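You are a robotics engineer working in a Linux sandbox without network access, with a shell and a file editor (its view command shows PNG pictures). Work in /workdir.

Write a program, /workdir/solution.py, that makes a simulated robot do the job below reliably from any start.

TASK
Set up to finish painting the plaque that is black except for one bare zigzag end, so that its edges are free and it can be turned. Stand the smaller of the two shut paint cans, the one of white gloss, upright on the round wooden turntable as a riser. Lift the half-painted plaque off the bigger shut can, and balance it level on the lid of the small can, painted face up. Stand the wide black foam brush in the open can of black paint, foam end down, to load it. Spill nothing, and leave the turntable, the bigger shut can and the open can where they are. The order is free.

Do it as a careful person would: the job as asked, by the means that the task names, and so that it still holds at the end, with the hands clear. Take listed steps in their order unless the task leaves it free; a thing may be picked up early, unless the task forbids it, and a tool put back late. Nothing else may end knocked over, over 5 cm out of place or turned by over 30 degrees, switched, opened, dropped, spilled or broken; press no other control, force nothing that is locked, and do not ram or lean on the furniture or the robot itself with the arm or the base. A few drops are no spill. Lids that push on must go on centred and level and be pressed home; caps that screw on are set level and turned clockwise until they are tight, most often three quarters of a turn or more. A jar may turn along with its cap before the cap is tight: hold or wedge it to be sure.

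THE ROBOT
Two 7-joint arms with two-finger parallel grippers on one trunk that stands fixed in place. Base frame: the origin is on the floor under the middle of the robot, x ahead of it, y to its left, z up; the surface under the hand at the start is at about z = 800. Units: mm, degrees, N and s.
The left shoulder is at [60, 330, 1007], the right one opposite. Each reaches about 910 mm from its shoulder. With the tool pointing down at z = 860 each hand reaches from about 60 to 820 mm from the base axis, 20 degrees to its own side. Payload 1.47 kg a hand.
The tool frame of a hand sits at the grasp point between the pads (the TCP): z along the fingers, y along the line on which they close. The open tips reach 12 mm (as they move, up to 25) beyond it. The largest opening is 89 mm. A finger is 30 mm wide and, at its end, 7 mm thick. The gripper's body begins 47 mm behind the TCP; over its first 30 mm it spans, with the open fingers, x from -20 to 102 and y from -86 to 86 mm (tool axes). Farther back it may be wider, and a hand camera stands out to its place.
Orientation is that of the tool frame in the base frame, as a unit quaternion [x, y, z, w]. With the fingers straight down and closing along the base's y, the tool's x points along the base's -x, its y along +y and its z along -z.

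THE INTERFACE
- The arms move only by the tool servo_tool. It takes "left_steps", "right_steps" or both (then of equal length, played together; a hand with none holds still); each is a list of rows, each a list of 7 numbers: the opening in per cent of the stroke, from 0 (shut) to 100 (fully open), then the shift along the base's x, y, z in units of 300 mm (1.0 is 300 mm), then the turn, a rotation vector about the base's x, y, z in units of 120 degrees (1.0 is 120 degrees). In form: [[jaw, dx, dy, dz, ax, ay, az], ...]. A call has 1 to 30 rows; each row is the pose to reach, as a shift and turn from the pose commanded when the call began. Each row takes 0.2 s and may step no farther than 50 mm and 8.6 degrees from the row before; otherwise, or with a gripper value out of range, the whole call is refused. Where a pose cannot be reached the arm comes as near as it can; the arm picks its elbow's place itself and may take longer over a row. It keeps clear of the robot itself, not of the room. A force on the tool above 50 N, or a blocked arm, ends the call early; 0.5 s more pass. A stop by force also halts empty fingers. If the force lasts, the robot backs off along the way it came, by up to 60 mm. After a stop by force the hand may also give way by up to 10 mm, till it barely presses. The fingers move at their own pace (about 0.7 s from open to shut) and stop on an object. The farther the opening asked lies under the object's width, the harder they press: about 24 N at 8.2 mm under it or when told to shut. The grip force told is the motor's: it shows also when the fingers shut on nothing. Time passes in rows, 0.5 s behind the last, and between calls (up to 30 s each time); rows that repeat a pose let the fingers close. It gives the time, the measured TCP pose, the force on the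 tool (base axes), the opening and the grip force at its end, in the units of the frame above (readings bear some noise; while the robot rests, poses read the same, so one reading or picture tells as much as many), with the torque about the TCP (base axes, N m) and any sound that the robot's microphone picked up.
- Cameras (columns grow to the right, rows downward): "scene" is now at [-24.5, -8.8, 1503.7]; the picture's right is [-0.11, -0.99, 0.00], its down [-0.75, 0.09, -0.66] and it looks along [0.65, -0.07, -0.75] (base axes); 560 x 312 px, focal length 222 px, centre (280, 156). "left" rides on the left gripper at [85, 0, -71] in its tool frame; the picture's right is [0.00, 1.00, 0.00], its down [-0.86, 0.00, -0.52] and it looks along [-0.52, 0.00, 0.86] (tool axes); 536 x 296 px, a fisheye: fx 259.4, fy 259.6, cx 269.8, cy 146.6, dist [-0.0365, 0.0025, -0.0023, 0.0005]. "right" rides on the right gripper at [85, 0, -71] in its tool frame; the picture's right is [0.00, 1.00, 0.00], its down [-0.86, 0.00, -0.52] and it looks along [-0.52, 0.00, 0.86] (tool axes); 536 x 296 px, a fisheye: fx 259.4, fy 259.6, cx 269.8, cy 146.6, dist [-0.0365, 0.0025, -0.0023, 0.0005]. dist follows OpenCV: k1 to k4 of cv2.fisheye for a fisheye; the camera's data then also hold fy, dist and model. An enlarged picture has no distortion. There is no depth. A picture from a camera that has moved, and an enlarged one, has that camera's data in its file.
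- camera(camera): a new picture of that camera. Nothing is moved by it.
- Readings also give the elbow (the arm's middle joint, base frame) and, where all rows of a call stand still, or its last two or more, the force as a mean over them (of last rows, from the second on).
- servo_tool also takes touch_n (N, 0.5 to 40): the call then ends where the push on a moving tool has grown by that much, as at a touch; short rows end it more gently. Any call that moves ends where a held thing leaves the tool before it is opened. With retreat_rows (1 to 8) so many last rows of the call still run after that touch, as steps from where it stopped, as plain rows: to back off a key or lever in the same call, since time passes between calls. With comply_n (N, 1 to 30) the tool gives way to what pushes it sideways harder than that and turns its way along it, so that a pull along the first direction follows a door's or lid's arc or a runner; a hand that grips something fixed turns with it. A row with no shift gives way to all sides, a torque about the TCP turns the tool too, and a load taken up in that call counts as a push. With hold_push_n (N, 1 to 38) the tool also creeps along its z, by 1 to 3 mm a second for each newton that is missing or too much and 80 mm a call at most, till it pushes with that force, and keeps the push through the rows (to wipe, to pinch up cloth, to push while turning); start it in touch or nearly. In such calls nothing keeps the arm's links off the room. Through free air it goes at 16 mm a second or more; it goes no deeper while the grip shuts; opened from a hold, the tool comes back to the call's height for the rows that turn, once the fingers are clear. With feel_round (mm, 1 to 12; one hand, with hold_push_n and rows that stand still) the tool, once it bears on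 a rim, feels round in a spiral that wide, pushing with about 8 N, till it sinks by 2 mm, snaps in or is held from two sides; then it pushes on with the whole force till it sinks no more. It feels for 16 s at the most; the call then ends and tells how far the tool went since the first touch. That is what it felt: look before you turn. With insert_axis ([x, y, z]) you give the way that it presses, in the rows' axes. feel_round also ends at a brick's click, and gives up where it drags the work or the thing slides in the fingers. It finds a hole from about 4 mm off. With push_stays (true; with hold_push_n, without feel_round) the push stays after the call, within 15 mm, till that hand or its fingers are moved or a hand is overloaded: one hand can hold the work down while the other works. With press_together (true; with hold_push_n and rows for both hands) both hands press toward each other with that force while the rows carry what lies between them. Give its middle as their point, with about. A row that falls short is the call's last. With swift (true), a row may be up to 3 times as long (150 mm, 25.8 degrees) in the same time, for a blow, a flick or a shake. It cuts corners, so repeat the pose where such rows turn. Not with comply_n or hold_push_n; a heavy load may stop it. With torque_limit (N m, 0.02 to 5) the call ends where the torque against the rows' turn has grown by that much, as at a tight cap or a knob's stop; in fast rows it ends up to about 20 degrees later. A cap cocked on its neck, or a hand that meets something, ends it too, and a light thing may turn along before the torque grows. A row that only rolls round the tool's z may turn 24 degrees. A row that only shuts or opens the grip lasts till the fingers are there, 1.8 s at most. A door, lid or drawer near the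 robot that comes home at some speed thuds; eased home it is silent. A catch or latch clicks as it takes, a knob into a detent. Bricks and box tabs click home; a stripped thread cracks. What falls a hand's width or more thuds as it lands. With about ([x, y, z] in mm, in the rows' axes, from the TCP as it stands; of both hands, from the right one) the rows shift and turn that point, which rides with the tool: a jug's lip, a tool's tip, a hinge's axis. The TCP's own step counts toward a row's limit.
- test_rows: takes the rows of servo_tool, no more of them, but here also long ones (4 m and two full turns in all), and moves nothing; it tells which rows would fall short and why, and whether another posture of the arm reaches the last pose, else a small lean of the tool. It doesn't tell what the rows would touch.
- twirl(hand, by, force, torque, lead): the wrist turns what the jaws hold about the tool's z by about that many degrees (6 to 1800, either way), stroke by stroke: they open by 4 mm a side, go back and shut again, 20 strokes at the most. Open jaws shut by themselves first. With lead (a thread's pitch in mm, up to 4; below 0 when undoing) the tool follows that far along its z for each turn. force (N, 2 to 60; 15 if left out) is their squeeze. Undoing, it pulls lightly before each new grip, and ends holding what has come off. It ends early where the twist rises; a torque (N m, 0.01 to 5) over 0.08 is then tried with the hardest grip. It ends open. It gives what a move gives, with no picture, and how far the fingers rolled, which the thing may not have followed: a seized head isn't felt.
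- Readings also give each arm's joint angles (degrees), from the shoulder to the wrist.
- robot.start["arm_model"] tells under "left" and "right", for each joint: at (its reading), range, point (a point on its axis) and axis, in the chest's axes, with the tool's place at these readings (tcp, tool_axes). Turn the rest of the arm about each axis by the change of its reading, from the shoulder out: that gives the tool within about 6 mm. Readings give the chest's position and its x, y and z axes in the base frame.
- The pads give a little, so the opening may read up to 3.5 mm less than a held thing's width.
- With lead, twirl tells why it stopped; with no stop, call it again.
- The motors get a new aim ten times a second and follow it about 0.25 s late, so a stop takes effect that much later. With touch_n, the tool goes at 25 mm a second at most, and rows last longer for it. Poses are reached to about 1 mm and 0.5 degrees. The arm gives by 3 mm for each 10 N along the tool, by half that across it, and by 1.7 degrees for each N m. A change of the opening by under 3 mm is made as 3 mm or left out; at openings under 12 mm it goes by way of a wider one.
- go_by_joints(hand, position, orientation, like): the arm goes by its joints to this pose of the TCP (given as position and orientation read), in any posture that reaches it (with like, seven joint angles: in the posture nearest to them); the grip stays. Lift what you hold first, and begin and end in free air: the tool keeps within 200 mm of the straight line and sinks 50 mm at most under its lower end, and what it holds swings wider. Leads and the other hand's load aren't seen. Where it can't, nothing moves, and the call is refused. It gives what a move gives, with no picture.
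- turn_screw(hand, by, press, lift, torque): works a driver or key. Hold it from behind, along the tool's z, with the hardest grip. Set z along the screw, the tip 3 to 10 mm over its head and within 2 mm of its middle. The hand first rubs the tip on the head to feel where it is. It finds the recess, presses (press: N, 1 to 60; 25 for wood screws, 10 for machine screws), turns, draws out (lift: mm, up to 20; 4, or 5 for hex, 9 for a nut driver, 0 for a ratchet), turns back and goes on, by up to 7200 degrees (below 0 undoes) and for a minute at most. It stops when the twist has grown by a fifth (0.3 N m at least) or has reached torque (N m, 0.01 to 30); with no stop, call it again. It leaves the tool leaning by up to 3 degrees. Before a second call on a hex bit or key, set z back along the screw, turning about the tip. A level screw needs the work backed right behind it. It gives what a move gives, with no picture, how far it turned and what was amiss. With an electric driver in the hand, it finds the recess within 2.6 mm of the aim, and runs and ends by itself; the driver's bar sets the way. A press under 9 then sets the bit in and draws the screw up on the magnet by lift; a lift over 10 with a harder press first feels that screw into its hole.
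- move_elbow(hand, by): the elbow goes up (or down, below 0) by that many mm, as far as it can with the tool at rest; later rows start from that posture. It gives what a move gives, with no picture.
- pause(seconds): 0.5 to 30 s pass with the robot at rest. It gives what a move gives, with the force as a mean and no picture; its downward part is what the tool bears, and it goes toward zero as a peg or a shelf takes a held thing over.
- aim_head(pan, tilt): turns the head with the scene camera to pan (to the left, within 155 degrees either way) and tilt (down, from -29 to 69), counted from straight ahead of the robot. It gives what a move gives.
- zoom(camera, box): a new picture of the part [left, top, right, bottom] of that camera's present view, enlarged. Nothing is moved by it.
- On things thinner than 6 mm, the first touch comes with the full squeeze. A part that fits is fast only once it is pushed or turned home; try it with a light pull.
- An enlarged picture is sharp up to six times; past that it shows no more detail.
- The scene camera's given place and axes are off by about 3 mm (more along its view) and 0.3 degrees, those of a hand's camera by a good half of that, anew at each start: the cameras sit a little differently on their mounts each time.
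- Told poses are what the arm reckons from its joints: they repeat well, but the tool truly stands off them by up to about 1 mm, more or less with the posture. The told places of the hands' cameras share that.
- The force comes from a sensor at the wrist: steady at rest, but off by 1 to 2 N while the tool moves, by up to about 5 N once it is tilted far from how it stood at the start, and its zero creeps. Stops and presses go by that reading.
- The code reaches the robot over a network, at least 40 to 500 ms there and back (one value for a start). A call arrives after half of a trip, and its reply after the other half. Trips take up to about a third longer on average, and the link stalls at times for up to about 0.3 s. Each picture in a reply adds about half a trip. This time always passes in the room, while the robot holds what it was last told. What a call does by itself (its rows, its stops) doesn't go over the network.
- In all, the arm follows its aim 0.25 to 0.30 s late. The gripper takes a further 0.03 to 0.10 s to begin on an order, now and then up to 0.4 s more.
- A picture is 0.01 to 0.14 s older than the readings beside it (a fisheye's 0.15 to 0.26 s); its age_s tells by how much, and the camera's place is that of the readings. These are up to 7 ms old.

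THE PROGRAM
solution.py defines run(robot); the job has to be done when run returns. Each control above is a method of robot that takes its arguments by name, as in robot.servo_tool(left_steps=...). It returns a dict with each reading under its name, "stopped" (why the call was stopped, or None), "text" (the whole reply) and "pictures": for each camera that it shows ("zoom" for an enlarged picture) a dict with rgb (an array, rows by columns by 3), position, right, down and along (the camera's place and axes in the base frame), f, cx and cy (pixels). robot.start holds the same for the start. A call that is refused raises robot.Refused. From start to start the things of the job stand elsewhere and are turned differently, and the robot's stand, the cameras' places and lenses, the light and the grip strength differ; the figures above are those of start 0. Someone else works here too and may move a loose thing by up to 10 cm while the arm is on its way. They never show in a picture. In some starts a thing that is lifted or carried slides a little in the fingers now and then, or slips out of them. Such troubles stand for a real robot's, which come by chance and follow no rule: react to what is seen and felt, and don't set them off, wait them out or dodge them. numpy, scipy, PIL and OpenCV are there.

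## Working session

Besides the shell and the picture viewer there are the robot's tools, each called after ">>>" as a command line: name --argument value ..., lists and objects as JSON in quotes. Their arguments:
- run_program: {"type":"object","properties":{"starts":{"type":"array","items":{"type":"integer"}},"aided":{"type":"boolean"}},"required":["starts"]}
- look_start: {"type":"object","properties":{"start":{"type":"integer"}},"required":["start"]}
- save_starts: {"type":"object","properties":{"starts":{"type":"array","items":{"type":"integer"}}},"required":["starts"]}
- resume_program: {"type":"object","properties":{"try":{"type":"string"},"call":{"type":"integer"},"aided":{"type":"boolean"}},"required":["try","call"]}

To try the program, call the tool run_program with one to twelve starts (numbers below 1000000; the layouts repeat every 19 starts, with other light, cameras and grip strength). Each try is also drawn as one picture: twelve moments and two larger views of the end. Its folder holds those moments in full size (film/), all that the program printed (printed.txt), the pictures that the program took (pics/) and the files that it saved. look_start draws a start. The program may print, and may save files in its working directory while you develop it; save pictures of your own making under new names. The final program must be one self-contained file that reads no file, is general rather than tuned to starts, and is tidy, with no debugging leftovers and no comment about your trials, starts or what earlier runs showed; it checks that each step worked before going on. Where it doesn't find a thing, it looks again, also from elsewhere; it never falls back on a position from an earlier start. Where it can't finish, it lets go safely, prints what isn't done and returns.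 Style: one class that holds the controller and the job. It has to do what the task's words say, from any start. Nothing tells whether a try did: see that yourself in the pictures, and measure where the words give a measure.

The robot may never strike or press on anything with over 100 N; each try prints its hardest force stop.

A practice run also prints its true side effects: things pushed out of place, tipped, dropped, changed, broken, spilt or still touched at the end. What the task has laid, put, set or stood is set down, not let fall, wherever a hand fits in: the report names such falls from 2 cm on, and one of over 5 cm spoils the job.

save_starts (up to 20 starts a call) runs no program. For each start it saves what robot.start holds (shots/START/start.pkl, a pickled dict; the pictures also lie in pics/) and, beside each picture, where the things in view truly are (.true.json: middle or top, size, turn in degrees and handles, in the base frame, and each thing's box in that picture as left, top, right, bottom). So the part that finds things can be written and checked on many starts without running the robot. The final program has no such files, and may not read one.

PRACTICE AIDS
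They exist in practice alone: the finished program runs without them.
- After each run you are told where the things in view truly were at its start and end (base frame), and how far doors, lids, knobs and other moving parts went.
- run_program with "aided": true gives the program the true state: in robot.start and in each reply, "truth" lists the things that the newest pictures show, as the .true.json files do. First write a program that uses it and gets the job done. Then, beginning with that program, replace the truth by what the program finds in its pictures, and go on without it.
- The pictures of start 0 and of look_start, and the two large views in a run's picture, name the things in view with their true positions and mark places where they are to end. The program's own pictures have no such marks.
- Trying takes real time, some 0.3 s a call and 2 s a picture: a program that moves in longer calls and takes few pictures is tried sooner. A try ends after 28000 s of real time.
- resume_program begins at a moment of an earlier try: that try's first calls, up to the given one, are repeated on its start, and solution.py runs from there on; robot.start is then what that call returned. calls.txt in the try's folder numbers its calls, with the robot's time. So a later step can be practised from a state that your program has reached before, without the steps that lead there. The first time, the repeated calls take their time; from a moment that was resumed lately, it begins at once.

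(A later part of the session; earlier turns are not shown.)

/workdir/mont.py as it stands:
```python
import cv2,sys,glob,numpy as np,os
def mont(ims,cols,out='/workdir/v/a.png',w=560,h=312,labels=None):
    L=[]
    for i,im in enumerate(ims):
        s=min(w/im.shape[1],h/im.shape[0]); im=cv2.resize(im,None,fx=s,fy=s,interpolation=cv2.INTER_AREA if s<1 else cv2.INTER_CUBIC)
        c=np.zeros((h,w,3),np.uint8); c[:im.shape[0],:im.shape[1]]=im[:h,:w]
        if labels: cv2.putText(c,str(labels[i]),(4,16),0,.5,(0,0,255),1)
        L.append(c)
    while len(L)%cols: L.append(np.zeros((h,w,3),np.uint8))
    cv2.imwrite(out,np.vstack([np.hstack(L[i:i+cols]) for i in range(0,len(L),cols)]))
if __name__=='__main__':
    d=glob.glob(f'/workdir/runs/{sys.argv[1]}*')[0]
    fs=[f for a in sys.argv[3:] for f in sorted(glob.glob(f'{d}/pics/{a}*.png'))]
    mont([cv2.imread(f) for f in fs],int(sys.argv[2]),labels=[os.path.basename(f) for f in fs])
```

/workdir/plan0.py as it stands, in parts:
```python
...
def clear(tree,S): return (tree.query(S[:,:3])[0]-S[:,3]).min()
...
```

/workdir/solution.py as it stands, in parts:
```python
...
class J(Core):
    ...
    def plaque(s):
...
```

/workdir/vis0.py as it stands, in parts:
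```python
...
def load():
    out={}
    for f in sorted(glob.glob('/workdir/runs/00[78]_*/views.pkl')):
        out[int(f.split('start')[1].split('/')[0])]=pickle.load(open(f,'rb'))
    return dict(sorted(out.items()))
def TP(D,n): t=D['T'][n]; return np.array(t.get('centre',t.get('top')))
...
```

View /workdir/v/a.png

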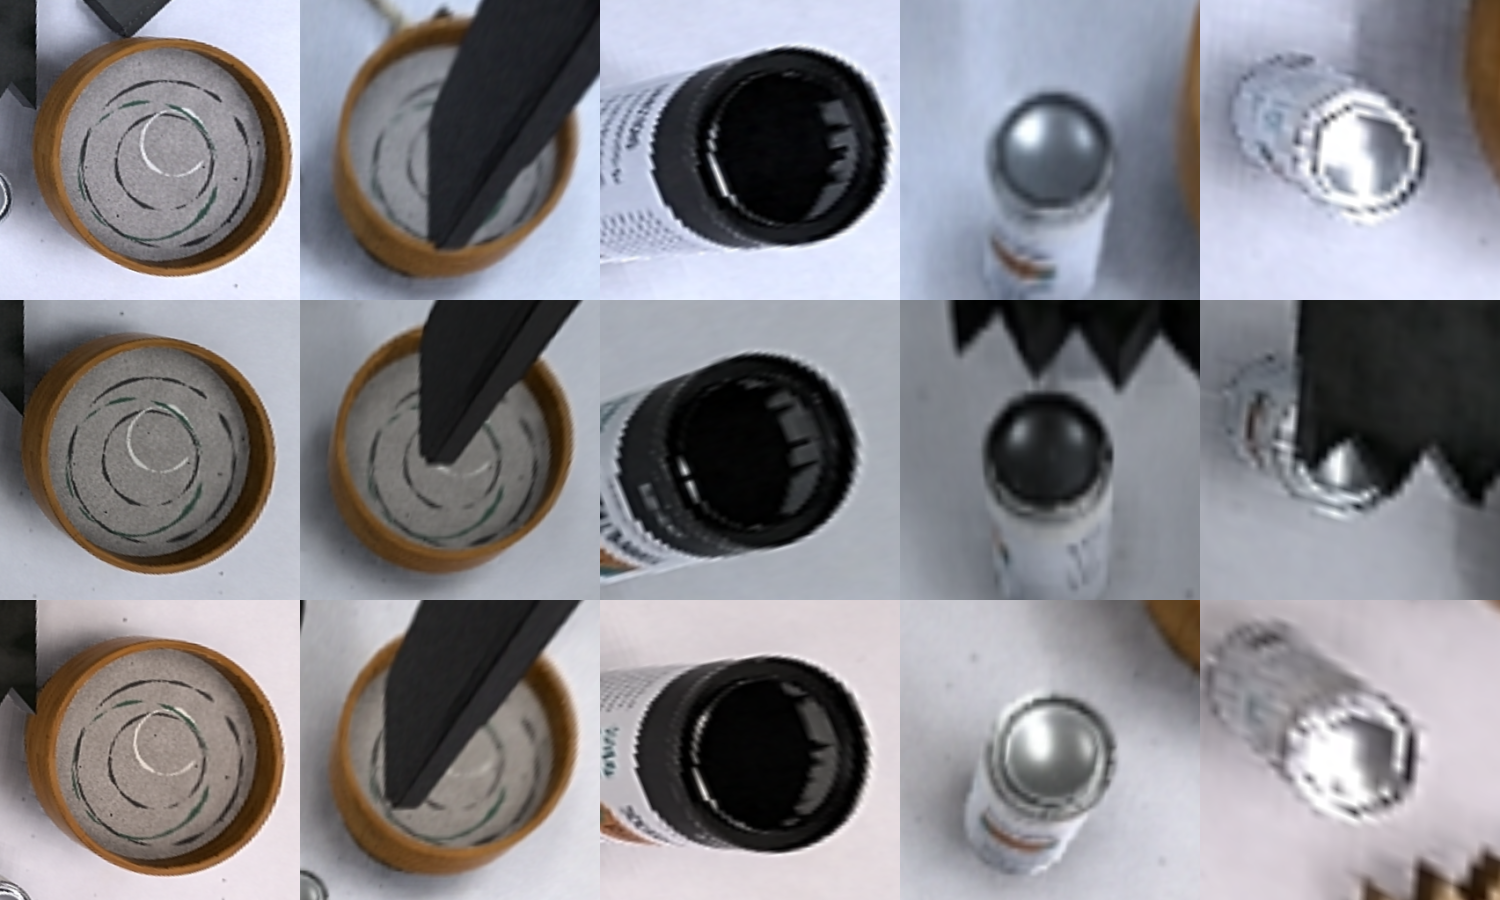

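Create /workdir/job.py:
```python
"""Set up for painting: small can on the turntable, plaque on that can, brush in the paint.

Lengths are in mm and angles in degrees, in the robot's base frame. A pose is a
position and a rotation matrix. Things are found by laying a picture flat on a plane
at their known height and matching their shape and colours there.
"""

from itertools import product

import cv2
import numpy as np
from scipy.spatial import cKDTree
from scipy.spatial.transform import Rotation

UP = np.array([0.0, 0.0, 1.0])
HANDS = ("left", "right")
SIDE = {"left": 1, "right": -1}
PARK = np.array([-55.0, -15, 0, 105, 0, 90, 35])  # joints: arm high, out of the head's view
WIDE = 88.0  # full opening of the jaws
TRANSIT = 1080.0  # height at which a hand passes over everything on the table
TRIES = 4

TABLE = 800.0
WORK_AREA, WORK_HALF = np.array([600.0, -50.0, TABLE]), (450, 700)
TRAY_RADIUS, TRAY_MAT, TRAY_RIM = 127.0, TABLE + 57, TABLE + 67
SMALL_RADIUS, SMALL_HEIGHT = 37.5, 74.0
BIG_RADIUS, BIG_HEIGHT = 55.5, 110.0
PAINT_RIM, PAINT_BAND, PAINT_FLOOR = TABLE + 109, 19.5, TABLE + 3
PLAQUE_HALF = (200.0, 65.0, 9.5)
PLAQUE_FROM = TABLE + BIG_HEIGHT + 11  # height of the plaque's middle on the big can
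PLAQUE_TO = TRAY_MAT + SMALL_HEIGHT + 10.5  # and on the small one
PLAQUE_GRIP, PLAQUE_CLEAR = 162.0, 245.0  # of a hand from the plaque's middle
HANDLE_HALF, BRUSH_TIP = 71.0, 142.0  # from the middle of the brush's handle
PINCH = np.array([0.0, 0.0, 17.0])  # where the handle lies between the pads, in tool axes


def unit(vector):
    return np.asarray(vector, float) / np.linalg.norm(vector)


def heading(angle):
    return np.array([np.cos(np.radians(angle)), np.sin(np.radians(angle)), 0.0])


def bearing(vector):
    return float(np.degrees(np.arctan2(vector[1], vector[0])))


def at_height(point, z):
    return np.array([point[0], point[1], z], float)


def apart(a, b):
    """Distance between two points as seen from above."""
    return float(np.hypot(a[0] - b[0], a[1] - b[1]))


def frame(z, x):
    """The rotation with this z axis and an x axis as near to x as can be."""
    z = unit(z)
    x = unit(x - z * np.dot(x, z))
    return np.column_stack([x, np.cross(z, x), z])


def turn(vector):
    return Rotation.from_rotvec(vector, degrees=True).as_matrix()


def turn_between(first, second):
    return Rotation.from_matrix(second @ first.T).as_rotvec(degrees=True)


class PaintingSetUp:
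    """The controller and the job. A step that goes wrong raises RuntimeError."""

    def __init__(self, robot):
        self.robot = robot
        self.now = dict(robot.start)
        self.jaw = dict.fromkeys(HANDS, WIDE)
        self.taken = {}  # for each hand that holds something, the pose in which it took it
        self.arm, self.mount = {}, {}
        chest = np.array(robot.start["chest position"])
        for hand in HANDS:
            arm = {key: np.array(value) for key, value in robot.start["arm_model"][hand].items()}
            arm["point"], arm["tcp"] = arm["point"] + chest, arm["tcp"] + chest
            arm["axis"] = np.array([unit(axis) for axis in arm["axis"]])
            arm["tool_axes"] = frame(arm["tool_axes"][2], arm["tool_axes"][0])
            self.arm[hand] = arm
            position, axes = self.pose(hand)
            camera = robot.start["pictures"][hand]
            self.mount[hand] = (axes.T @ (camera["position"] - position),
                                axes.T @ frame(camera["along"], camera["right"]))
        self.turntable = self.big_can = self.paint = self.plaque = self.small_can = None
        self.clutter = np.empty((0, 3))

    # ---------------------------------------------------------------- kinematics

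    def pose(self, hand):
        return (np.array(self.now[f"{hand}_position"]),
                Rotation.from_quat(self.now[f"{hand}_orientation"]).as_matrix())

    def joints(self, hand):
        return np.array(self.now[f"{hand}_joint angles"])

    def homeward(self, hand, point):
        """The level direction from a point to the hand's shoulder."""
        return heading(bearing(self.arm[hand]["point"][0] - point))

    def forward(self, hand, joints):
        """The tool's position and axes, and each joint's point and axis."""
        arm = self.arm[hand]
        axes, shift, points, spindles = np.eye(3), np.zeros(3), [], []
        turns = turn(arm["axis"] * (joints - arm["at"])[:, None])
        for point, axis, rotation in zip(arm["point"], arm["axis"], turns):
            points.append(axes @ point + shift)
            spindles.append(axes @ axis)
            shift, axes = shift + axes @ (point - rotation @ point), axes @ rotation
        return (axes @ arm["tcp"] + shift, axes @ arm["tool_axes"],
                np.array(points), np.array(spindles))

    def inverse(self, hand, position, axes, seed):
        """Joint angles near the seed that reach a pose, or None."""
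        joints = np.array(seed, float)
        low, high = self.arm[hand]["range"].T
        for step in range(50):
            tip, tool, points, spindles = self.forward(hand, joints)
            error = np.r_[(position - tip) / 300, np.radians(turn_between(tool, axes))]
            if step >= 20 and np.linalg.norm(error) < 2e-3:
                return joints
            jacobian = np.vstack([np.cross(spindles, tip - points).T / 300, spindles.T])
            solver = jacobian.T @ np.linalg.inv(jacobian @ jacobian.T + 5e-4 * np.eye(6))
            change = np.degrees(solver @ error)
            if step < 20:
                pull = (seed - joints) * [0.15, 0.15, 0.5, 0.15, 0.15, 0.15, 0]
                change += (np.eye(7) - solver @ jacobian) @ pull
            change *= 20 / max(20, abs(change).max())
            joints = np.clip(joints + change, low + 3, high - 3)
        return None

    def posture(self, hand, position, axes):
        """The plainest elbow-up posture that reaches a pose, or None."""
        outward = -self.homeward(hand, position - 247 * axes[:, 2])
        swing = -SIDE[hand] * bearing(outward)
        pitch = np.degrees(np.arcsin(np.clip(axes[:, 2] @ outward, -1, 1)))
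        for elbow in (0, 25, -25):
            seeds = [np.array([swing, 15, elbow, 100, twist, 65 - pitch, roll])
                     for twist, roll in product((0, 70), (-120, 0, 120))]
            found = [self.inverse(hand, position, axes, seed) for seed in seeds]
            found = [joints for joints in found if joints is not None and abs(joints[2]) < 95]
            if found:
                return min(found, key=lambda joints: abs(joints) @ [0, 0, 1, 0, 0.5, 0, 0.3])
        return None

    # ---------------------------------------------------------------- motion

    def call(self, control, **arguments):
        reply = getattr(self.robot, control)(**arguments)
        self.now.update(reply)
        if self.taken and "left the tool" in (reply.get("stopped") or ""):
            raise RuntimeError("it slipped out of the fingers")
        return reply

    def servo(self, goals, step=35.0, **guard):
        """Move hands in straight lines to their poses. Tells whether they were stopped."""
        ways = {}
        for hand, (position, axes) in goals.items():
            here, tool = self.pose(hand)
            ways[hand] = np.r_[position - here, turn_between(tool, axes)]
        rows = max(max(np.linalg.norm(way[:3]) / step, np.linalg.norm(way[3:]) / 6, 1)
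                   for way in ways.values())
        calls = int(np.ceil(rows / 30))
        shares = np.linspace(0, 1 / calls, int(np.ceil(rows / calls)) + 1)[1:]
        scale = np.repeat([300.0, 120.0], 3)
        steps = {f"{hand}_steps": [[self.jaw[hand] / 0.89, *(share * way / scale).tolist()]
                                   for share in shares] for hand, way in ways.items()}
        return any(self.call("servo_tool", **steps, **guard)["stopped"] for _ in range(calls))

    def move(self, goals, step=35.0, **guard):
        """A move that has to arrive."""
        if self.servo(goals, step, **guard):
            raise RuntimeError("a hand met something on its way")
        if any(np.linalg.norm(self.pose(hand)[0] - goal[0]) > 8 for hand, goal in goals.items()):
            raise RuntimeError("a hand fell short of its aim")

    def shifted(self, hands, shift):
        return {hand: (self.pose(hand)[0] + shift, self.pose(hand)[1]) for hand in hands}

    def grip(self, hands, opening):
        self.jaw.update(dict.fromkeys(hands, opening))
        rows = [[opening / 0.89, 0, 0, 0, 0, 0, 0]] * 3
        self.call("servo_tool", **{f"{hand}_steps": rows for hand in hands})

    def take(self, hands, width):
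        """Shut the hands on a thing of this width."""
        self.grip(hands, 0.0)
        if any(abs(self.now[f"{hand}_width"] - width) > 4.5 for hand in hands):
            raise RuntimeError("the fingers did not shut on it")
        self.taken.update({hand: self.pose(hand) for hand in hands})

    def release(self, hands):
        """Open first just off the thing, so that it is left at rest, then wide of it."""
        width = max(self.now[f"{hand}_width"] for hand in hands)
        for hand in hands:
            self.taken.pop(hand, None)
        for gap in (6, 30):
            self.grip(hands, min(WIDE, width + gap))

    def travel(self, hand, goal):
        """Go to a posture in short hops by the joints, high above the table."""
        start = self.joints(hand)
        hops = int(np.ceil((abs(goal - start) * [1, 1, 1, 1, 1, 1, 0.4]).max() / 45 - 0.02))
        for hop in range(1, hops + 1):
            joints = start + (goal - start) * hop / hops
            position, axes = self.forward(hand, joints)[:2]
            if hop < hops:
                position[2] = max(position[2], TRANSIT + 20)
            try:
                stopped = self.call("go_by_joints", hand=hand, position=position.tolist(),
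                                    orientation=Rotation.from_matrix(axes).as_quat().tolist(),
                                    like=joints.tolist())["stopped"]
            except self.robot.Refused:
                stopped = self.servo({hand: (position, axes)})
            if stopped:
                raise RuntimeError("an arm met something on its way")

    def rise(self, hand):
        position, axes = self.pose(hand)
        if position[2] < TRANSIT - 10:
            inward = self.homeward(hand, position)
            reach = apart(position, self.arm[hand]["point"][0])
            for z, pull in ((max(position[2], TRANSIT - 100), 0), (TRANSIT, max(0, reach - 620))):
                self.servo({hand: (at_height(position + pull * inward, z), axes)})

    def approach(self, hand, position, axes):
        """Come to a pose from above."""
        self.rise(hand)
        for pull in (0, 40, 80, 120):
            above = at_height(position + pull * self.homeward(hand, position),
                              max(position[2], TRANSIT))
            joints = self.posture(hand, above, axes)
            if joints is not None:
                self.travel(hand, joints)
                return self.move({hand: (position, axes)})
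        raise RuntimeError("it is out of reach")

    def withdraw(self, hands):
        """Draw open hands back from what they held and up."""
        goals = {}
        for hand in hands:
            position, axes = self.pose(hand)
            goals[hand] = (position - 85 * axes[:, 2], axes)
        self.servo(goals, step=20)
        for hand in hands:
            self.rise(hand)

    def let_go(self, hands):
        """Set what the hands still hold back where they took it, and get them clear."""
        holding = {hand: self.taken[hand] for hand in hands
                   if hand in self.taken and self.now[f"{hand}_width"] > 5}
        for hand in hands:
            self.taken.pop(hand, None)
        if any(apart(self.pose(hand)[0], pose[0]) > 10 for hand, pose in holding.items()):
            self.servo(self.shifted(holding, (25 if len(holding) > 1 else 120) * UP))
            self.servo({hand: (at_height(position, self.pose(hand)[0][2]), axes)
                        for hand, (position, axes) in holding.items()})
        if holding:
            self.servo(holding, step=8, touch_n=4)
        low = [hand for hand in hands if hand in holding or self.pose(hand)[0][2] < TRANSIT - 60]
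        if low:
            self.release(low)
            self.withdraw(low)

    def park(self, hands=HANDS):
        for hand in hands:
            self.rise(hand)
            self.travel(hand, PARK)

    # ---------------------------------------------------------------- room to move

    @staticmethod
    def hand_spheres(position, axes, opening):
        """The gripper, its camera and the wrist as rows of x, y, z and radius."""
        spheres = [(0, 0, -65, 26), (0, 0, -105, 45), (0, 0, -145, 46), (0, 0, -190, 50),
                   (0, 0, -235, 50), (0, 0, -270, 50), (90, 0, -81, 27), (55, 0, -95, 22),
                   (-47, 0, -100, 24)]
        finger = [(x, opening / 2 + 4, z, 8) for x in (-8, 8) for z in (0, 18 - opening / 8)]
        finger += [(0, opening / 2 + 9, -10, 16), (0, opening / 2 + 14, -28, 17),
                   (0, 36 + 0.35 * opening, -47, 21), (0, 28, -65, 26)]
        spheres = np.vstack([spheres, finger, np.multiply(finger, [1, -1, 1, 1])])
        return np.column_stack([position + spheres[:, :3] @ axes.T, spheres[:, 3]])

    def arm_spheres(self, hand, joints):
        points, spindles = self.forward(hand, joints)[2:]
        forearm = points[4] + np.outer(np.arange(50, 301, 50), spindles[4])
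        wrist = points[5] + np.outer((-20, 20), spindles[5])
        upper = np.linspace(points[0], points[3], 6)
        return np.vstack([np.c_[forearm, np.full(6, 48)], np.c_[wrist, np.full(2, 50)],
                          np.c_[upper, np.full(6, 70)]])

    @staticmethod
    def cylinder(centre, radius, top):
        rings = [(r, top) for r in np.arange(radius, 0, -8)]
        rings += [(radius, z) for z in np.arange(top - 8, TABLE, -8)]
        return np.array([at_height(centre + r * heading(angle), z) for r, z in rings
                         for angle in np.arange(0, 360, 400 / r)])

    @staticmethod
    def slab(centre, yaw):
        ticks = [np.linspace(-half, half, int(half / 4) + 1) for half in PLAQUE_HALF]
        return centre + np.array(list(product(*ticks))) @ turn(yaw * UP).T

    def obstacles(self, plaque, with_small_can=False):
        """Points on all that stands on the table, with the plaque at the given place."""
        clouds = [self.slab(*plaque), self.clutter, self.cylinder(self.paint, BIG_RADIUS, PAINT_RIM),
                  self.cylinder(self.turntable, TRAY_RADIUS, TRAY_RIM),
                  self.cylinder(self.big_can, BIG_RADIUS, TABLE + BIG_HEIGHT)]
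        if with_small_can and self.small_can is not None:
            clouds.append(self.cylinder(self.small_can, SMALL_RADIUS, self.small_can[2]))
        return cKDTree(np.vstack(clouds))

    @staticmethod
    def clearance(obstacles, spheres, shift=0 * UP):
        """The least gap to the obstacles while the spheres go along a shift."""
        path = np.linspace(0 * UP, shift, int(np.linalg.norm(shift) / 12) + 1)
        return float((obstacles.query(spheres[:, :3] + path[:, None])[0] - spheres[:, 3]).min())

    def map_clutter(self, views):
        """Keep the space in which no view sees through to the bare table, known things aside."""
        grid = np.mgrid[380:1000:10, -200:800:10, TABLE + 50:TABLE + 250:10].reshape(3, -1).T
        seen, free = np.zeros(len(grid)), np.zeros(len(grid), bool)
        for view in views:
            grey, size = view["grey"], int(view["f"] / 3)
            table = cv2.morphologyEx(grey, cv2.MORPH_CLOSE, np.ones((size, size)))
            bare = (grey > 0.82 * table) & (grey > 0.55) & (view["warm"] < 0.3)
            bare = cv2.erode(np.float32(bare), np.ones((max(3, size // 16),) * 2)) * view["seen"]
            samples = self.sample(view, grid.reshape(100, -1, 3), np.dstack([view["seen"], bare]))
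            seen += samples.reshape(-1, 2)[:, 0] > 0.9
            free |= samples.reshape(-1, 2)[:, 1] > 0.9
        self.clutter = np.empty((0, 3))
        solid = grid[(seen >= 2) & ~free]
        self.clutter = solid[self.obstacles(self.plaque).query(solid)[0] > 35]

    # ---------------------------------------------------------------- seeing

    @staticmethod
    def project(view, points):
        local = (points - view["position"]) @ np.column_stack(
            [view["right"], view["down"], view["along"]])
        x, y, z = np.moveaxis(local, -1, 0)
        if "dist" in view:
            radius = np.hypot(x, y) + 1e-9
            angle = np.minimum(np.arctan2(radius, z), 1.6)
            scale = angle * np.polyval([*view["dist"][::-1], 1], angle ** 2) / radius
        else:
            scale = 1 / np.maximum(z, 1.0)
        return np.stack([view["cx"] - 0.5 + view["f"] * scale * x,
                         view["cy"] - 0.5 + view.get("fy", view["f"]) * scale * y], -1)

    def sample(self, view, points, image):
        pixels = np.float32(np.clip(self.project(view, points), -9, 9999))
        return cv2.remap(image, pixels, None, cv2.INTER_LINEAR)

    def blank_out(self, view, points):
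        """Mark as unseen what lies behind a convex body."""
        depth = (points - view["position"]) @ view["along"]
        if depth.min() > 10:
            outline = cv2.convexHull(np.int32(self.project(view, points).round()))
            cv2.fillConvexPoly(view["seen"], outline, 0)

    def develop(self, picture):
        """Sort a picture's colours against the white table, and blank out the robot itself."""
        view = dict(picture)
        rgb = np.float32(picture["rgb"])
        grey = rgb.mean(2)
        low, high = np.percentile(grey, [70, 92])
        rgb /= np.median(rgb[(grey >= low) & (grey <= high)], axis=0)
        warmth = (rgb[..., 0] - rgb[..., 2]) / (rgb[..., 0] + rgb[..., 2] + 0.3)
        view["grey"] = rgb.mean(2)
        view["warm"] = np.clip((warmth - 0.04) / 0.07, 0, 1)
        view["pale"] = view["warm"] * np.clip((0.3 - warmth) / 0.07, 0, 1)
        view["dark"] = np.clip((0.55 - view["grey"]) / 0.2, 0, 1) * (1 - view["warm"])
        view["plain"] = 1 - view["warm"] - view["dark"]
        view["seen"] = np.ones_like(grey)
        if "dist" in view:
            rows, columns = np.indices(grey.shape)
            view["seen"][np.hypot(columns - view["cx"], rows - view["cy"]) > 0.98 * view["f"]] = 0
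        ball = np.array([unit(way) for way in product((-1, 0, 1), repeat=3) if any(way)])
        for hand in HANDS:
            for *centre, radius in np.vstack([
                    self.hand_spheres(*self.pose(hand), self.now[f"{hand}_width"]),
                    self.arm_spheres(hand, self.joints(hand))]):
                self.blank_out(view, centre + 1.1 * radius * ball)
        return view

    def look_head(self, target, half=None):
        """A view from the head, enlarged to this many mm either side of the target if given."""
        camera = self.robot.start["pictures"]["scene"]
        way = target - camera["position"]
        tilt = float(np.degrees(np.arcsin(-unit(way)[2])))
        self.call("aim_head", pan=bearing(way), tilt=min(68.0, tilt))
        if half is None:
            return self.develop(self.call("camera", camera="scene")["pictures"]["scene"])
        middle = np.array([camera["cx"], camera["cy"]])
        size = middle * min(1, camera["f"] * half / np.linalg.norm(way) / camera["cx"])
        box = np.r_[middle - size, middle + size].round().astype(int).tolist()
        return self.develop(self.call("zoom", camera="scene", box=box)["pictures"]["zoom"])

    def look_hand(self, hand, target=None, half=None):
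        """A view from a hand, enlarged to this many mm either side of a target if given."""
        if half is None:
            return self.develop(self.call("camera", camera=hand)["pictures"][hand])
        (position, axes), (offset, mount) = self.pose(hand), self.mount[hand]
        camera = dict(self.robot.start["pictures"][hand], position=position + axes @ offset)
        camera["right"], camera["down"], camera["along"] = (axes @ mount).T
        size = min(140, camera["f"] * half / np.linalg.norm(target - camera["position"]))
        limit = np.array(camera["rgb"].shape[1::-1]) - size
        middle = np.clip(self.project(camera, target), size, limit)
        box = np.r_[middle - size, middle + size].round().astype(int).tolist()
        return self.develop(self.call("zoom", camera=hand, box=box)["pictures"]["zoom"])

    def look_from(self, hand, target, away, height, half=None, swing=0.0):
        """Look at a target with a hand's camera from the side of its shoulder, or swung round."""
        offset, mount = self.mount[hand]
        back = turn(swing * UP) @ self.homeward(hand, target)
        for pull in (0, 50, 100, 150):
            eye = target + (away + pull) * back + height * UP
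            axes = frame(target - eye, np.cross(back, UP)) @ mount.T
            if self.posture(hand, eye - axes @ offset, axes) is not None:
                break
        self.jaw[hand] = WIDE
        self.approach(hand, eye - axes @ offset, axes)
        return self.look_hand(hand, target, half)

    @staticmethod
    def plane(centre, half, step, axes=np.eye(3)):
        """A grid of points round a centre, spanned by the first two axes."""
        along, across = (np.arange(-(h // step), h // step + 1) * step
                         for h in np.broadcast_to(half, 2))
        return centre + along[None, :, None] * axes[:, 0] + across[:, None, None] * axes[:, 1]

    @staticmethod
    def peak(grid, score):
        """The middle of the highest peak of a score over a grid."""
        labels = cv2.connectedComponents(np.uint8(score >= score.max() * 0.96))[1]
        weight = (labels == labels.flat[score.argmax()]) * (score - score.max() * 0.96 + 1e-9)
        return np.tensordot(weight, grid, 2) / weight.sum()

    def match(self, view, centre, half, step, shape, size, yaws=(0.0,), axes=np.eye(3)):
        """Score, place and yaw of the best match of a shape within half of a centre.

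        shape(u, v) lists the parts of the thing, within size of its middle, each as
        a colour, whether that colour belongs there, and a mask.
        """
        grid = self.plane(centre, np.add(half, size), step, axes)
        x, y = np.moveaxis(self.plane(0 * UP, size, step), -1, 0)[:2]
        inner = (slice(len(x) // 2, -(len(x) // 2)),) * 2
        seen = self.sample(view, grid, view["seen"])
        layers = {colour: 0.5 + seen * (self.sample(view, grid, view[colour]) - 0.5)
                  for colour, _, _ in shape(x, y)}
        results = []
        for yaw in yaws:
            cos, sin = heading(yaw)[:2]
            score = 1.0
            for colour, wanted, mask in shape(cos * x + sin * y, cos * y - sin * x):
                share = cv2.filter2D(layers[colour], -1, np.float32(mask / mask.sum()))[inner]
                score = score * np.clip(share if wanted else 1 - share, 0, 1)
            results.append((float(score.max()), self.peak(grid[inner], score), float(yaw)))
        return max(results, key=lambda result: result[0])

    # ---------------------------------------------------------------- finding things

    def find_turntable(self, view, near=WORK_AREA, half=WORK_HALF):
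        def shape(u, v):
            r = np.hypot(u, v) - TRAY_RADIUS
            return [("warm", True, abs(r + 6) < 7), ("warm", False, abs(r - 12) < 7),
                    ("plain", True, abs(r + 35) < 15)]

        score, centre, _ = self.match(view, at_height(near, TRAY_MAT + 3), half, 2, shape, 148)
        return at_height(centre, TRAY_MAT) if score > 0.25 else None

    def find_paint(self, view, near=WORK_AREA, half=WORK_HALF):
        """The middle of the open can's mouth: a black disc with a black band under it."""
        centre = at_height(near, PAINT_RIM)

        def shape(u, v):
            eye = view["position"] - centre
            band = eye[:2] * PAINT_BAND / (eye[2] + PAINT_BAND)
            depth = np.clip((u * band[0] + v * band[1]) / (band @ band + 1e-6), 0, 1)
            r = np.hypot(u - depth * band[0], v - depth * band[1]) - BIG_RADIUS
            return [("dark", True, r < -10), ("dark", True, abs(r + 5) <= 5),
                    ("dark", False, abs(r - 5) <= 5)]

        for within, step in ((half, 3), (20, 1)):
            score, centre, _ = self.match(view, centre, within, step, shape, 110)
        return centre if score > 0.5 else None

    def find_plaque(self, view, near, half, yaws=range(0, 360, 6)):
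        """The plaque's middle, at the height of near, and the bearing of its bare end."""
        def shape(u, v):
            u, v = -u, abs(v) - PLAQUE_HALF[1]
            return [("dark", True, (abs(u - 40) < 110) & (v < 0)),
                    ("warm", True, (abs(u + 150) < 20) & (v < 0)),
                    ("plain", False, (abs(u) < 160) & (abs(v + 6) < 6)),
                    ("dark", False, (abs(u) < 160) & (abs(v - 6) < 6)),
                    ("plain", False, (abs(abs(u) - 165) < 12) & (v < 0)),
                    ("plain", True, (abs(abs(u) - 189) < 12) & (v < 0))]

        _, centre, yaw = self.match(view, near, half, 5, shape, 215, yaws)
        score, centre, yaw = self.match(view, centre, 14, 1.5, shape, 215, yaw + np.arange(-4, 5))
        return (centre, yaw) if score > 0.2 else None

    def find_lid(self, view, near, half, least=0.3):
        """The middle of the small can's lid, at the height of near: edges in rings round it."""
        step = 1.0 if np.max(half) < 150 else 1.5
        grid = self.plane(near, np.add(half, 45), step)
        seen = cv2.erode(self.sample(view, grid, view["seen"]), np.ones((7, 7)))
        grey = cv2.GaussianBlur(self.sample(view, grid, view["grey"]), (0, 0), 0.8)
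        slope = (np.gradient(grey, axis=1) + 1j * np.gradient(grey, axis=0)) / step
        edges = seen * slope ** 2 / (abs(slope) ** 2 + 0.015 ** 2)
        offsets = self.plane(0 * UP, 45, step) @ [1, 1j, 0]
        ring = (abs(offsets) > 24) & (abs(offsets) < SMALL_RADIUS + 1)
        kernel = ring * np.exp(2j * np.angle(offsets)) / ring.sum()
        score = sum(cv2.filter2D(np.float32(part(edges)), -1, np.float32(part(kernel)))
                    for part in (np.real, np.imag))
        self.last_score = score.max()
        return self.peak(grid, score) if score.max() > least else None

    def match_brush(self, view, centre, half, yaws, head=30, axes=np.eye(3)):
        """The middle of the brush's handle in a plane and the way from there to its foam."""
        def shape(u, v):
            v = abs(v)
            return [("pale", True, (abs(u) < HANDLE_HALF) & (v < 4.5)),
                    ("pale", False, (abs(u) < HANDLE_HALF) & (abs(v - 11) < 4.5)),
                    ("dark", True, (abs(u - HANDLE_HALF - 30) < 30) & (v < head)),
                    ("pale", False, (abs(abs(u) - HANDLE_HALF - 20) < 20) & (v < 4.5))]

        _, centre, yaw = self.match(view, centre, half, 3, shape, 141, yaws, axes)
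        score, centre, yaw = self.match(view, centre, 12, 1, shape, 141,
                                        yaw + np.arange(-4, 4.1, 0.5), axes)
        self.last_score = score
        return (centre, axes @ heading(yaw)) if score > 0.25 else None

    def find_brush(self, view, near=WORK_AREA, half=WORK_HALF):
        """The brush as it seems if it lies on the table."""
        view = dict(view, seen=view["seen"].copy())
        self.blank_out(view, self.slab(*self.plaque))
        return self.match_brush(view, at_height(near, TABLE + 8), half, range(0, 360, 5), head=22)

    def seek(self, name, finder, looks):
        """Take one look after another until the finder finds its thing."""
        for look in looks:
            found = finder(look())
            if found is not None:
                return found
        raise RuntimeError(f"{name} is not to be seen")

    def wide_looks(self, hand):
        """Views that between them cover a hand's side of the table: the head's, then its own."""
        spots = [WORK_AREA + [x, SIDE[hand] * y, 0]
                 for x, y in ((0, 150), (-250, 350), (-250, 550), (150, 400))]
        return ([lambda spot=spot: self.look_head(spot, 520) for spot in spots[::3]]
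                + [lambda spot=spot: self.look_from(hand, spot, 120, 450) for spot in spots])

    def survey(self):
        """Find the things that stay where they are, and the plaque."""
        first = self.look_head(WORK_AREA)
        self.turntable = self.seek("the turntable", self.find_turntable,
                                   [lambda: first, *self.wide_looks("right")])
        self.paint = self.seek("the open can", self.find_paint, self.wide_looks("left"))
        self.plaque = self.seek(
            "the plaque",
            lambda view: self.find_plaque(view, at_height(WORK_AREA, PLAQUE_FROM), WORK_HALF),
            [lambda: first, *self.wide_looks("left")])
        self.big_can = self.plaque[0]


def run(robot):
    PaintingSetUp(robot).work()
```

```text
New file created successfully at /workdir/job.py
```

```bash
cd /workdir && cat > off.py <<'E'
import types,time,importlib,sys
from vis0 import load,TP
import mont
from job import *
np.set_printoptions(precision=1,suppress=True,linewidth=220)
class Off(PaintingSetUp):
    def match(s,*a,**k):
        r=super().match(*a,**k); s.sc=r[0]; return r
    def dev(s,v):
        for h,(q,p,R,w) in v['arms'].items():
            s.now[h+'_position']=p; s.now[h+'_orientation']=Rotation.from_matrix(R).as_quat(); s.now[h+'_joint angles']=q; s.now[h+'_width']=w
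        return s.develop(v)
def mk(D): return Off(types.SimpleNamespace(start=D['start']))
def err(p,t): return 'None      ' if p is None else '%4.0f %4.0f '%tuple((p-t)[:2])
E
cat > t4.py <<'E'
from off import *
DD=load()
for s,D in DD.items():
    b=mk(D); V={k:b.dev(v) for k,v in D['V'].items()}; o=f'{s:2d}'; t0=time.time()
    tt,pl,cn=TP(D,'turntable'),TP(D,'half-painted plaque'),TP(D,'black enamel can')
    for k in ('S0','Sfr','R1'): o+=f' |tt {err(b.find_turntable(V[k]),tt)}{b.sc:.2f}'
    for k in ('S0','Sfl','Sfr','Lcan'):
        if k in V: o+=f' |cn {err(b.find_paint(V[k]),cn)}{b.sc:.2f}'
    print(o,round(time.time()-t0,1))
for s,D in DD.items():
    b=mk(D); V={k:b.dev(v) for k,v in D['V'].items()}; o=f'{s:2d}'; t0=time.time(); pl=TP(D,'half-painted plaque')
    for k,near,half in (('S0',at_height(WORK_AREA,921),WORK_HALF),('Snc',pl,100),('Lpl',pl,100),('Sfl',at_height(WORK_AREA,921),WORK_HALF)):
        r=b.find_plaque(V[k],near,half); o+=f' |pl {err(r and r[0],pl)}{r and r[1]} {b.sc:.2f}'
    print(o,round(time.time()-t0,1))
E
python3 t4.py
```

```text
 0 |tt   13   -4 0.36 |tt  -10    5 0.27 |tt None      0.25 |cn    4    4 0.54 |cn    1    2 0.66 |cn None      0.39 0.9
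 1 |tt   16  -11 0.37 |tt   16  -10 0.26 |tt   -6   -9 0.33 |cn   11    1 0.51 |cn    9    0 0.67 |cn   12    2 0.53 0.8
 2 |tt   -2   -0 0.26 |tt   -4    1 0.26 |tt   -7  -13 0.27 |cn   15   -1 0.70 |cn   15    1 0.79 |cn   15   -2 0.81 |cn    2    0 0.68 0.9
 3 |tt   14   -2 0.44 |tt   -4    6 0.28 |tt  -10  -11 0.30 |cn    6    4 0.57 |cn    4    4 0.72 |cn    6    5 0.60 0.8
 4 |tt   16   -3 0.33 |tt   -4    3 0.29 |tt  -11  -14 0.25 |cn    5    2 0.71 |cn    5    3 0.75 |cn None      0.33 0.8
 5 |tt   19  -10 0.33 |tt None      0.25 |tt   -7  -10 0.29 |cn    9   -2 0.57 |cn   10   -2 0.71 |cn    9   -2 0.74 0.7
 6 |tt   10   -2 0.37 |tt    9   -0 0.30 |tt   -8  -11 0.30 |cn   -2    3 0.67 |cn   -1    3 0.74 |cn None      0.44 0.7
 7 |tt    9    1 0.40 |tt    8    1 0.35 |tt   -7   -9 0.27 |cn   -3    2 0.61 |cn   -3    3 0.68 |cn   -2    2 0.70 0.7
 8 |tt   11   -7 0.32 |tt   11   -7 0.29 |tt   -4   -5 0.31 |cn    3   -1 0.63 |cn    5   -0 0.73 |cn    3   -1 0.72 0.7
 9 |tt    7   -7 0.36 |tt    5   -6 0.28 |tt   -9   -8 0.32 |cn   -8   -2 0.61 |cn   -3   -3 0.73 |cn   -8   -2 0.73 0.7
10 |tt   15   -4 0.31 |tt   14   -4 0.25 |tt   -6   -7 0.28 |cn    2    2 0.67 |cn    4    2 0.73 |cn    2    2 0.74 0.8
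11 |tt   10   -4 0.45 |tt    9   -3 0.31 |tt   -7   -9 0.34 |cn None      0.42 |cn   -2    1 0.64 |cn   -0    4 0.70 0.7
12 |tt    3   -2 0.38 |tt    1    0 0.31 |tt   -6   -7 0.33 |cn   -5    3 0.60 |cn  -10    1 0.68 |cn   -4    4 0.75 |cn   -1   -2 0.54 0.9
13 |tt   16   -9 0.34 |tt   17   -9 0.26 |tt   -9  -12 0.27 |cn    4   -5 0.57 |cn    5   -3 0.72 |cn    3   -4 0.71 0.7
14 |tt   13  -11 0.35 |tt   11  -10 0.29 |tt   -6   -6 0.35 |cn    2   -7 0.63 |cn    5   -4 0.72 |cn    2   -7 0.72 0.7
16 |tt   11   -2 0.34 |tt   -7    5 0.27 |tt  -11   -5 0.29 |cn   -0    4 0.64 |cn   -2    4 0.74 |cn    0    5 0.78 0.8
17 |tt   13   -8 0.31 |tt None      0.25 |tt   -9   -9 0.29 |cn    3   -0 0.58 |cn    2   -1 0.69 |cn None      0.34 0.7
18 |tt    9   -2 0.32 |tt  -10    4 0.28 |tt   -6  -15 0.26 |cn   -1    2 0.68 |cn   -2   -1 0.73 |cn   -1    2 0.75 |cn    1   -3 0.63 0.9
34 |tt   14   -9 0.32 |tt  -10    3 0.26 |tt   -8   -9 0.29 |cn    7   -1 0.65 |cn    5   -3 0.72 |cn    8   -1 0.77 0.8
 0 |pl   -2    2 90.0 0.34 |pl   -4    3 90.0 0.31 |pl   -1   -2 90.0 0.31 |pl None      None 0.12 6.1
 1 |pl    1   -2 90.0 0.38 |pl   -1   -2 90.0 0.33 |pl    2   -2 90.0 0.34 |pl None      None 0.10 6.0
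 2 |pl    5   -1 90.0 0.36 |pl    2   -1 90.0 0.33 |pl    2    0 91.0 0.33 |pl None      None 0.08 6.2
 3 |pl    3    2 90.0 0.40 |pl    1    3 90.0 0.34 |pl    3   -1 90.0 0.35 |pl None      None 0.10 6.0
 4 |pl    1    0 90.0 0.37 |pl   -0    0 90.0 0.32 |pl    4   -0 90.0 0.36 |pl None      None 0.18 6.1
 5 |pl    2   -2 90.0 0.37 |pl    1   -1 90.0 0.33 |pl    0   -4 90.0 0.33 |pl None      None 0.09 6.1
 6 |pl   -3    3 90.0 0.38 |pl   -5    4 90.0 0.34 |pl    3   -1 90.0 0.35 |pl None      None 0.16 5.8
 7 |pl   -1    3 90.0 0.37 |pl   -4    4 90.0 0.34 |pl    1   -0 90.0 0.34 |pl None      None 0.08 6.2
 8 |pl   -1   -0 90.0 0.38 |pl   -2    0 90.0 0.35 |pl    5   -1 90.0 0.37 |pl None      None 0.08 6.3
 9 |pl   -6   -0 90.0 0.38 |pl   -7    1 90.0 0.34 |pl    1    0 91.0 0.31 |pl None      None 0.08 6.1
10 |pl   -1    2 90.0 0.36 |pl   -2    3 90.0 0.33 |pl    3   -1 90.0 0.35 |pl None      None 0.08 6.2
11 |pl   -3    1 90.0 0.38 |pl   -4    2 90.0 0.35 |pl    2    0 90.0 0.34 |pl None      None 0.08 6.2
12 |pl   -8    3 90.0 0.37 |pl   -9    3 90.0 0.34 |pl    3   -2 90.0 0.35 |pl None      None 0.08 6.1
13 |pl    1   -3 90.0 0.38 |pl   -3   -2 90.0 0.34 |pl    1   -3 90.0 0.33 |pl None      None 0.09 6.4
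14 |pl    0   -5 90.0 0.38 |pl   -2   -4 90.0 0.36 |pl    0   -3 90.0 0.31 |pl None      None 0.08 6.2
16 |pl   -3    3 90.0 0.36 |pl   -4    5 90.0 0.32 |pl   -0   -0 90.0 0.35 |pl None      None 0.08 6.2
17 |pl   -2   -0 90.0 0.35 |pl   -3    1 90.0 0.30 |pl    4    0 90.0 0.30 |pl None      None 0.14 6.2
18 |pl   -4    2 90.0 0.38 |pl   -4    3 90.0 0.34 |pl    1   -1 90.0 0.35 |pl None      None 0.08 6.1
34 |pl   -2    1 90.0 0.32 |pl   -1    1 90.0 0.30 |pl    3   -2 90.0 0.36 |pl None      None 0.11 6.2
```

```bash
cd /workdir && python3 - <<'E'
s=open('job.py').read()
a=s.index("    def find_turntable"); b=s.index("    def find_plaque")
s=s[:a]+'''    @staticmethod
    def from_axis(view, top, depth, u, v):
        """How far points of a plane seem to be from an upright axis reaching down from top."""
        eye = view["position"] - top
        foot = eye[:2] * depth / (eye[2] + depth)
        share = np.clip((u * foot[0] + v * foot[1]) / (foot @ foot + 1e-6), 0, 1)
        return np.hypot(u - share * foot[0], v - share * foot[1])

    def find_turntable(self, view, near=WORK_AREA, half=WORK_HALF):
        """The middle of the turntable's mat: a wooden ring that is grey inside."""
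        centre = at_height(near, TRAY_RIM)

        def shape(u, v):
            r = np.hypot(u, v) - TRAY_RADIUS
            outside = self.from_axis(view, centre, TRAY_DEPTH, u, v) - TRAY_RADIUS
            return [("warm", True, abs(r + 6) < 6), ("warm", False, abs(outside - 5) < 5),
                    ("plain", True, abs(r + 40) < 15)]

        for within, step in ((half, 4), (20, 1.5)):
            score, centre, _ = self.match(view, centre, within, step, shape, 190)
        return at_height(centre, TRAY_MAT) if score > 0.3 else None

    def find_paint(self, view, near=WORK_AREA, half=WORK_HALF):
        """The middle of the open can's mouth: a black disc with a black band under it."""
        centre = at_height(near, PAINT_RIM)

        def shape(u, v):
            r = self.from_axis(view, centre, PAINT_BAND, u, v) - BIG_RADIUS
            return [("dark", True, r < -10), ("dark", True, abs(r + 5) <= 5),
                    ("dark", False, abs(r - 5) <= 5)]

        for within, step in ((half, 3), (20, 1)):
            score, centre, _ = self.match(view, centre, within, step, shape, 110)
        return centre if score > 0.5 else None

'''+s[b:]
s=s.replace("TRAY_RADIUS, TRAY_MAT, TRAY_RIM = 127.0, TABLE + 57, TABLE + 67","TRAY_RADIUS, TRAY_DEPTH, TRAY_MAT, TRAY_RIM = 133.0, 28.0, TABLE + 57, TABLE + 67")
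open('job.py','w').write(s)
E
cat > t4.py <<'E'
from off import *
DD=load()
for s,D in DD.items():
    b=mk(D); V={k:b.dev(v) for k,v in D['V'].items()}; o=f'{s:2d}'; t0=time.time()
    tt,pl,cn,sm=TP(D,'turntable'),TP(D,'half-painted plaque'),TP(D,'black enamel can'),TP(D,'white enamel can'); b.plaque=(pl,90)
    for k in ('S0','Sfr','R1','Sfl'): o+=f' |tt {err(b.find_turntable(V[k]),tt)}{b.sc:.2f}'
    for k,near,half in (('S0',[380,-400,874],(250,330)),('Snc',[380,-400,874],(250,330)),('R1',[380,-400,874],(250,330)),('Rcan',at_height(sm,874),100)):
        o+=f' |{k} {err(b.find_lid(V[k],np.array(near,float),half,0),sm)}{b.last_score:.2f}'
    print(o,round(time.time()-t0,1))
for s,D in DD.items():
    b=mk(D); V={k:b.dev(v) for k,v in D['V'].items()}; o=f'{s:2d}'; t0=time.time(); b.plaque=(TP(D,'half-painted plaque'),90)
    y=D['T']['wide foam brush']['yaw']; m=TP(D,'wide foam brush')-21*heading(y)
    for k,near,half in (('Sfr',WORK_AREA+[0,150,0],(300,450)),('Sfl',WORK_AREA+[0,150,0],(300,450)),('L1',WORK_AREA+[0,150,0],(300,450)),('L2',WORK_AREA+[0,150,0],(300,450)),('Lbrush',m,100)):
        if k not in V: continue
        r=b.find_brush(V[k],near,half); o+=f' |{k} {err(r and r[0],m)}{(bearing(r[1])-y+180)%360-180 if r else 0:5.1f} {b.sc:.2f}'
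    print(o,round(time.time()-t0,1))
E
python3 t4.py
```

```text
 0 |tt    6   -1 0.71 |tt    7   -1 0.59 |tt    3    6 0.36 |tt None      0.19 |S0    1    2 0.61 |Snc -181  508 0.19 |R1    3    0 0.73 |Rcan    2   -0 0.69 0.5
 1 |tt    8   -7 0.72 |tt    9   -7 0.62 |tt    2    2 0.54 |tt None      0.20 |S0  237 -226 0.33 |Snc  247  334 0.16 |R1    0   -4 0.61 |Rcan   -1   -2 0.69 0.4
 2 |tt   18   -7 0.62 |tt   17   -6 0.65 |tt    3    3 0.44 |tt None      0.24 |S0    8   -2 0.53 |Snc    6   -3 0.67 |R1    1   -1 0.62 |Rcan    0   -2 0.66 0.4
 3 |tt    7    1 0.77 |tt   10    0 0.57 |tt   -0    3 0.48 |tt None      0.20 |S0    6    2 0.50 |Snc  239  379 0.33 |R1   -1   -1 0.74 |Rcan   -1   -3 0.68 0.4
 4 |tt    9   -1 0.67 |tt   10   -1 0.68 |tt   -0    2 0.40 |tt None      0.23 |S0  208 -114 0.39 |Snc  324  299 0.19 |R1    0   -3 0.64 |Rcan   -0   -1 0.69 0.4
 5 |tt   11   -7 0.68 |tt   11   -8 0.61 |tt    3    6 0.49 |tt None      0.20 |S0    5   -5 0.64 |Snc    5   -5 0.72 |R1   -0    0 0.68 |Rcan    0   -3 0.70 0.4
 6 |tt    4    1 0.72 |tt    4    1 0.67 |tt    1    2 0.46 |tt None      0.19 |S0  226  -49 0.39 |Snc  342  363 0.28 |R1    3   -0 0.60 |Rcan    2   -1 0.66 0.5
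 7 |tt    2    4 0.71 |tt    4    3 0.69 |tt    4    4 0.39 |tt None      0.20 |S0  160 -428 0.37 |Snc   -2    5 0.49 |R1    0    1 0.64 |Rcan    1   -2 0.66 0.5
 8 |tt    5   -4 0.74 |tt    6   -4 0.73 |tt    6    8 0.47 |tt None      0.20 |S0    0   -0 0.62 |Snc    1   -0 0.69 |R1    3   -0 0.60 |Rcan    3    0 0.67 0.4
 9 |tt   -0   -4 0.66 |tt    1   -4 0.62 |tt   -0    4 0.50 |tt None      0.20 |S0  270  -55 0.34 |Snc   -7   -0 0.29 |R1   -2   -2 0.62 |Rcan   -2   -2 0.55 0.4
10 |tt    8   -1 0.65 |tt    8   -2 0.59 |tt    5   10 0.47 |tt None      0.20 |S0    3   -2 0.67 |Snc    3    0 0.71 |R1    2    4 0.57 |Rcan    1    1 0.64 0.4
11 |tt    2   -0 0.75 |tt    4   -1 0.69 |tt    0    3 0.57 |tt None      0.20 |S0    4    1 0.55 |Snc  271  319 0.30 |R1   -1   -2 0.70 |Rcan   -1   -3 0.69 0.4
12 |tt   -5    2 0.68 |tt   -4    2 0.63 |tt    3    5 0.54 |tt None      0.20 |S0   -7    3 0.62 |Snc  296  112 0.23 |R1    1   -1 0.67 |Rcan   -0    0 0.66 0.4
13 |tt    7   -5 0.63 |tt    9   -6 0.57 |tt    2    3 0.38 |tt None      0.20 |S0    4   -5 0.43 |Snc    2   -2 0.59 |R1    1   -3 0.57 |Rcan    2   -2 0.67 0.4
14 |tt    6   -8 0.69 |tt    7   -8 0.64 |tt    2    4 0.58 |tt None      0.20 |S0  204 -225 0.38 |Snc  319  182 0.18 |R1   -0   -1 0.63 |Rcan   -1    0 0.71 0.4
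16 |tt    4    1 0.68 |tt    5    1 0.64 |tt   -1   10 0.51 |tt None      0.22 |S0    1    0 0.48 |Snc -237  214 0.16 |R1   -1    1 0.66 |Rcan   -0    1 0.70 0.5
17 |tt    5   -4 0.62 |tt    6   -4 0.55 |tt   -0    4 0.50 |tt None      0.20 |S0    0   -3 0.49 |Snc   -0   -1 0.35 |R1   -4    0 0.55 |Rcan   -4   -3 0.68 0.5
18 |tt    3   -1 0.65 |tt    3   -0 0.58 |tt    4    0 0.41 |tt None      0.25 |S0   -2   -1 0.53 |Snc   -1   -1 0.70 |R1    1   -5 0.55 |Rcan    2   -0 0.70 0.4
34 |tt    7   -6 0.66 |tt    8   -5 0.55 |tt    2    6 0.43 |tt None      0.20 |S0  160 -501 0.39 |Snc  279  -93 0.24 |R1   -2   -5 0.41 |Rcan    0  -13 0.32 0.4
 0 |Sfr    3    1   2.0 0.52 |Sfl   -0    1   2.0 0.54 |L1    4   -7  -1.5 0.65 |L2   -2  -13   3.5 0.58 |Lbrush   -1   -9   2.0 0.63 9.4
 1 |Sfr    7   -1   0.5 0.39 |Sfl    3    2  -1.0 0.88 |L1   -4    5   0.0 0.80 |L2  -50 -596 -73.5 0.41 |Lbrush   -6    6   0.5 0.85 9.7
 2 |Sfr   19  -12   1.0 0.73 |Sfl   18   -8   0.5 0.68 |L1    3   -3   0.0 0.87 |L2    5   -5   0.0 0.77 |Lbrush    5   -5  -0.5 0.78 9.5
 3 |Sfr    6    2  -1.0 0.90 |Sfl    4    2  -1.0 0.90 |L1  -10    6  -0.5 0.69 |L2   -2   -1   0.0 0.89 |Lbrush  -11    6   0.5 0.81 9.5
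 4 |Sfr   21    5   0.5 0.59 |Sfl   18    6  -2.0 0.61 |L1   -1    0   1.5 0.88 |L2    6   -2   0.0 0.84 |Lbrush   13    3   1.0 0.82 9.6
 5 |Sfr   12    6   0.0 0.71 |Sfl   12    6   0.0 0.71 |L1   -0   -2   1.0 0.30 |L2    2    7  -2.5 0.46 |Lbrush    4    7   0.0 0.82 9.2
 6 |Sfr   12    9   0.0 0.64 |Sfl   12   10  -1.5 0.40 |L1   -0   -1   0.0 0.90 |L2    3   -0  -0.5 0.87 |Lbrush   10    6  -0.5 0.82 9.3
 7 |Sfr    6   11   0.0 0.74 |Sfl    4   12   0.0 0.76 |L1    4    2   1.0 0.88 |L2    4    8   1.5 0.39 |Lbrush    3    6   0.0 0.80 8.6
 8 |Sfr   18 -108 -122.0 0.33 |Sfl  102  588 171.0 0.32 |L1    3  -16  -7.0 0.76 |L2   21  -36  -2.5 0.55 8.0
 9 |Sfr    6    5   0.0 0.45 |Sfl   10    4  -0.5 0.35 |L1    2    0   0.5 0.90 |L2    1    2  -0.5 0.88 |Lbrush    9    8  -0.5 0.80 9.4
10 |Sfr    2    7  -0.5 0.69 |Sfl    6   11   0.5 0.74 |L1    3    7   0.5 0.84 |L2    2    3  -0.5 0.83 |Lbrush    4   10   0.5 0.79 9.3
11 |Sfr   -1    1   2.0 0.82 |Sfl  111  546 -115.5 0.34 |L1   -8  -18   0.0 0.75 |L2   -5  -12   1.5 0.70 |Lbrush   -5  -10   0.5 0.81 9.3
12 |Sfr   10    7   0.0 0.49 |Sfl    6    3   0.0 0.45 |L1   -1    2   0.0 0.89 |L2    2   -1  -1.0 0.85 |Lbrush   10    0   0.0 0.82 9.5
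13 |Sfr    2   -3   0.5 0.34 |Sfl    3    3   0.0 0.79 |L1   -4   10   1.0 0.78 |L2   -2    2   0.5 0.42 |Lbrush   -3   13   1.5 0.79 9.6
14 |Sfr   92 -254  48.5 0.37 |Sfl  169  437 -22.5 0.33 |L1   -4    4  -0.5 0.46 |L2   -6    1   1.0 0.86 |Lbrush   -9    7  -2.0 0.66 9.2
16 |Sfr   10    9   1.0 0.73 |Sfl    8    7   1.0 0.75 |L1    2    1   0.0 0.48 |L2    8    6  -2.5 0.30 |Lbrush    6    5   0.0 0.85 9.4
17 |Sfr   99 -415 -40.5 0.37 |Sfl  173  275 -108.5 0.31 |L1   -2   -2  -0.5 0.68 |L2   -4   -7   1.0 0.72 |Lbrush   -6  -10   1.5 0.64 9.5
18 |Sfr    5   -6   3.0 0.59 |Sfl    2   -5   1.0 0.79 |L1    2   -1  -0.0 0.89 |L2   -1   -1  -1.5 0.35 |Lbrush    5   -8  -0.5 0.63 9.1
34 |Sfr    3   -1   1.5 0.87 |Sfl  124  528 -119.5 0.32 |L1   -6   -9   0.5 0.77 |L2   -6   -9   1.0 0.73 |Lbrush   -5   -9   0.5 0.83 9.7
```

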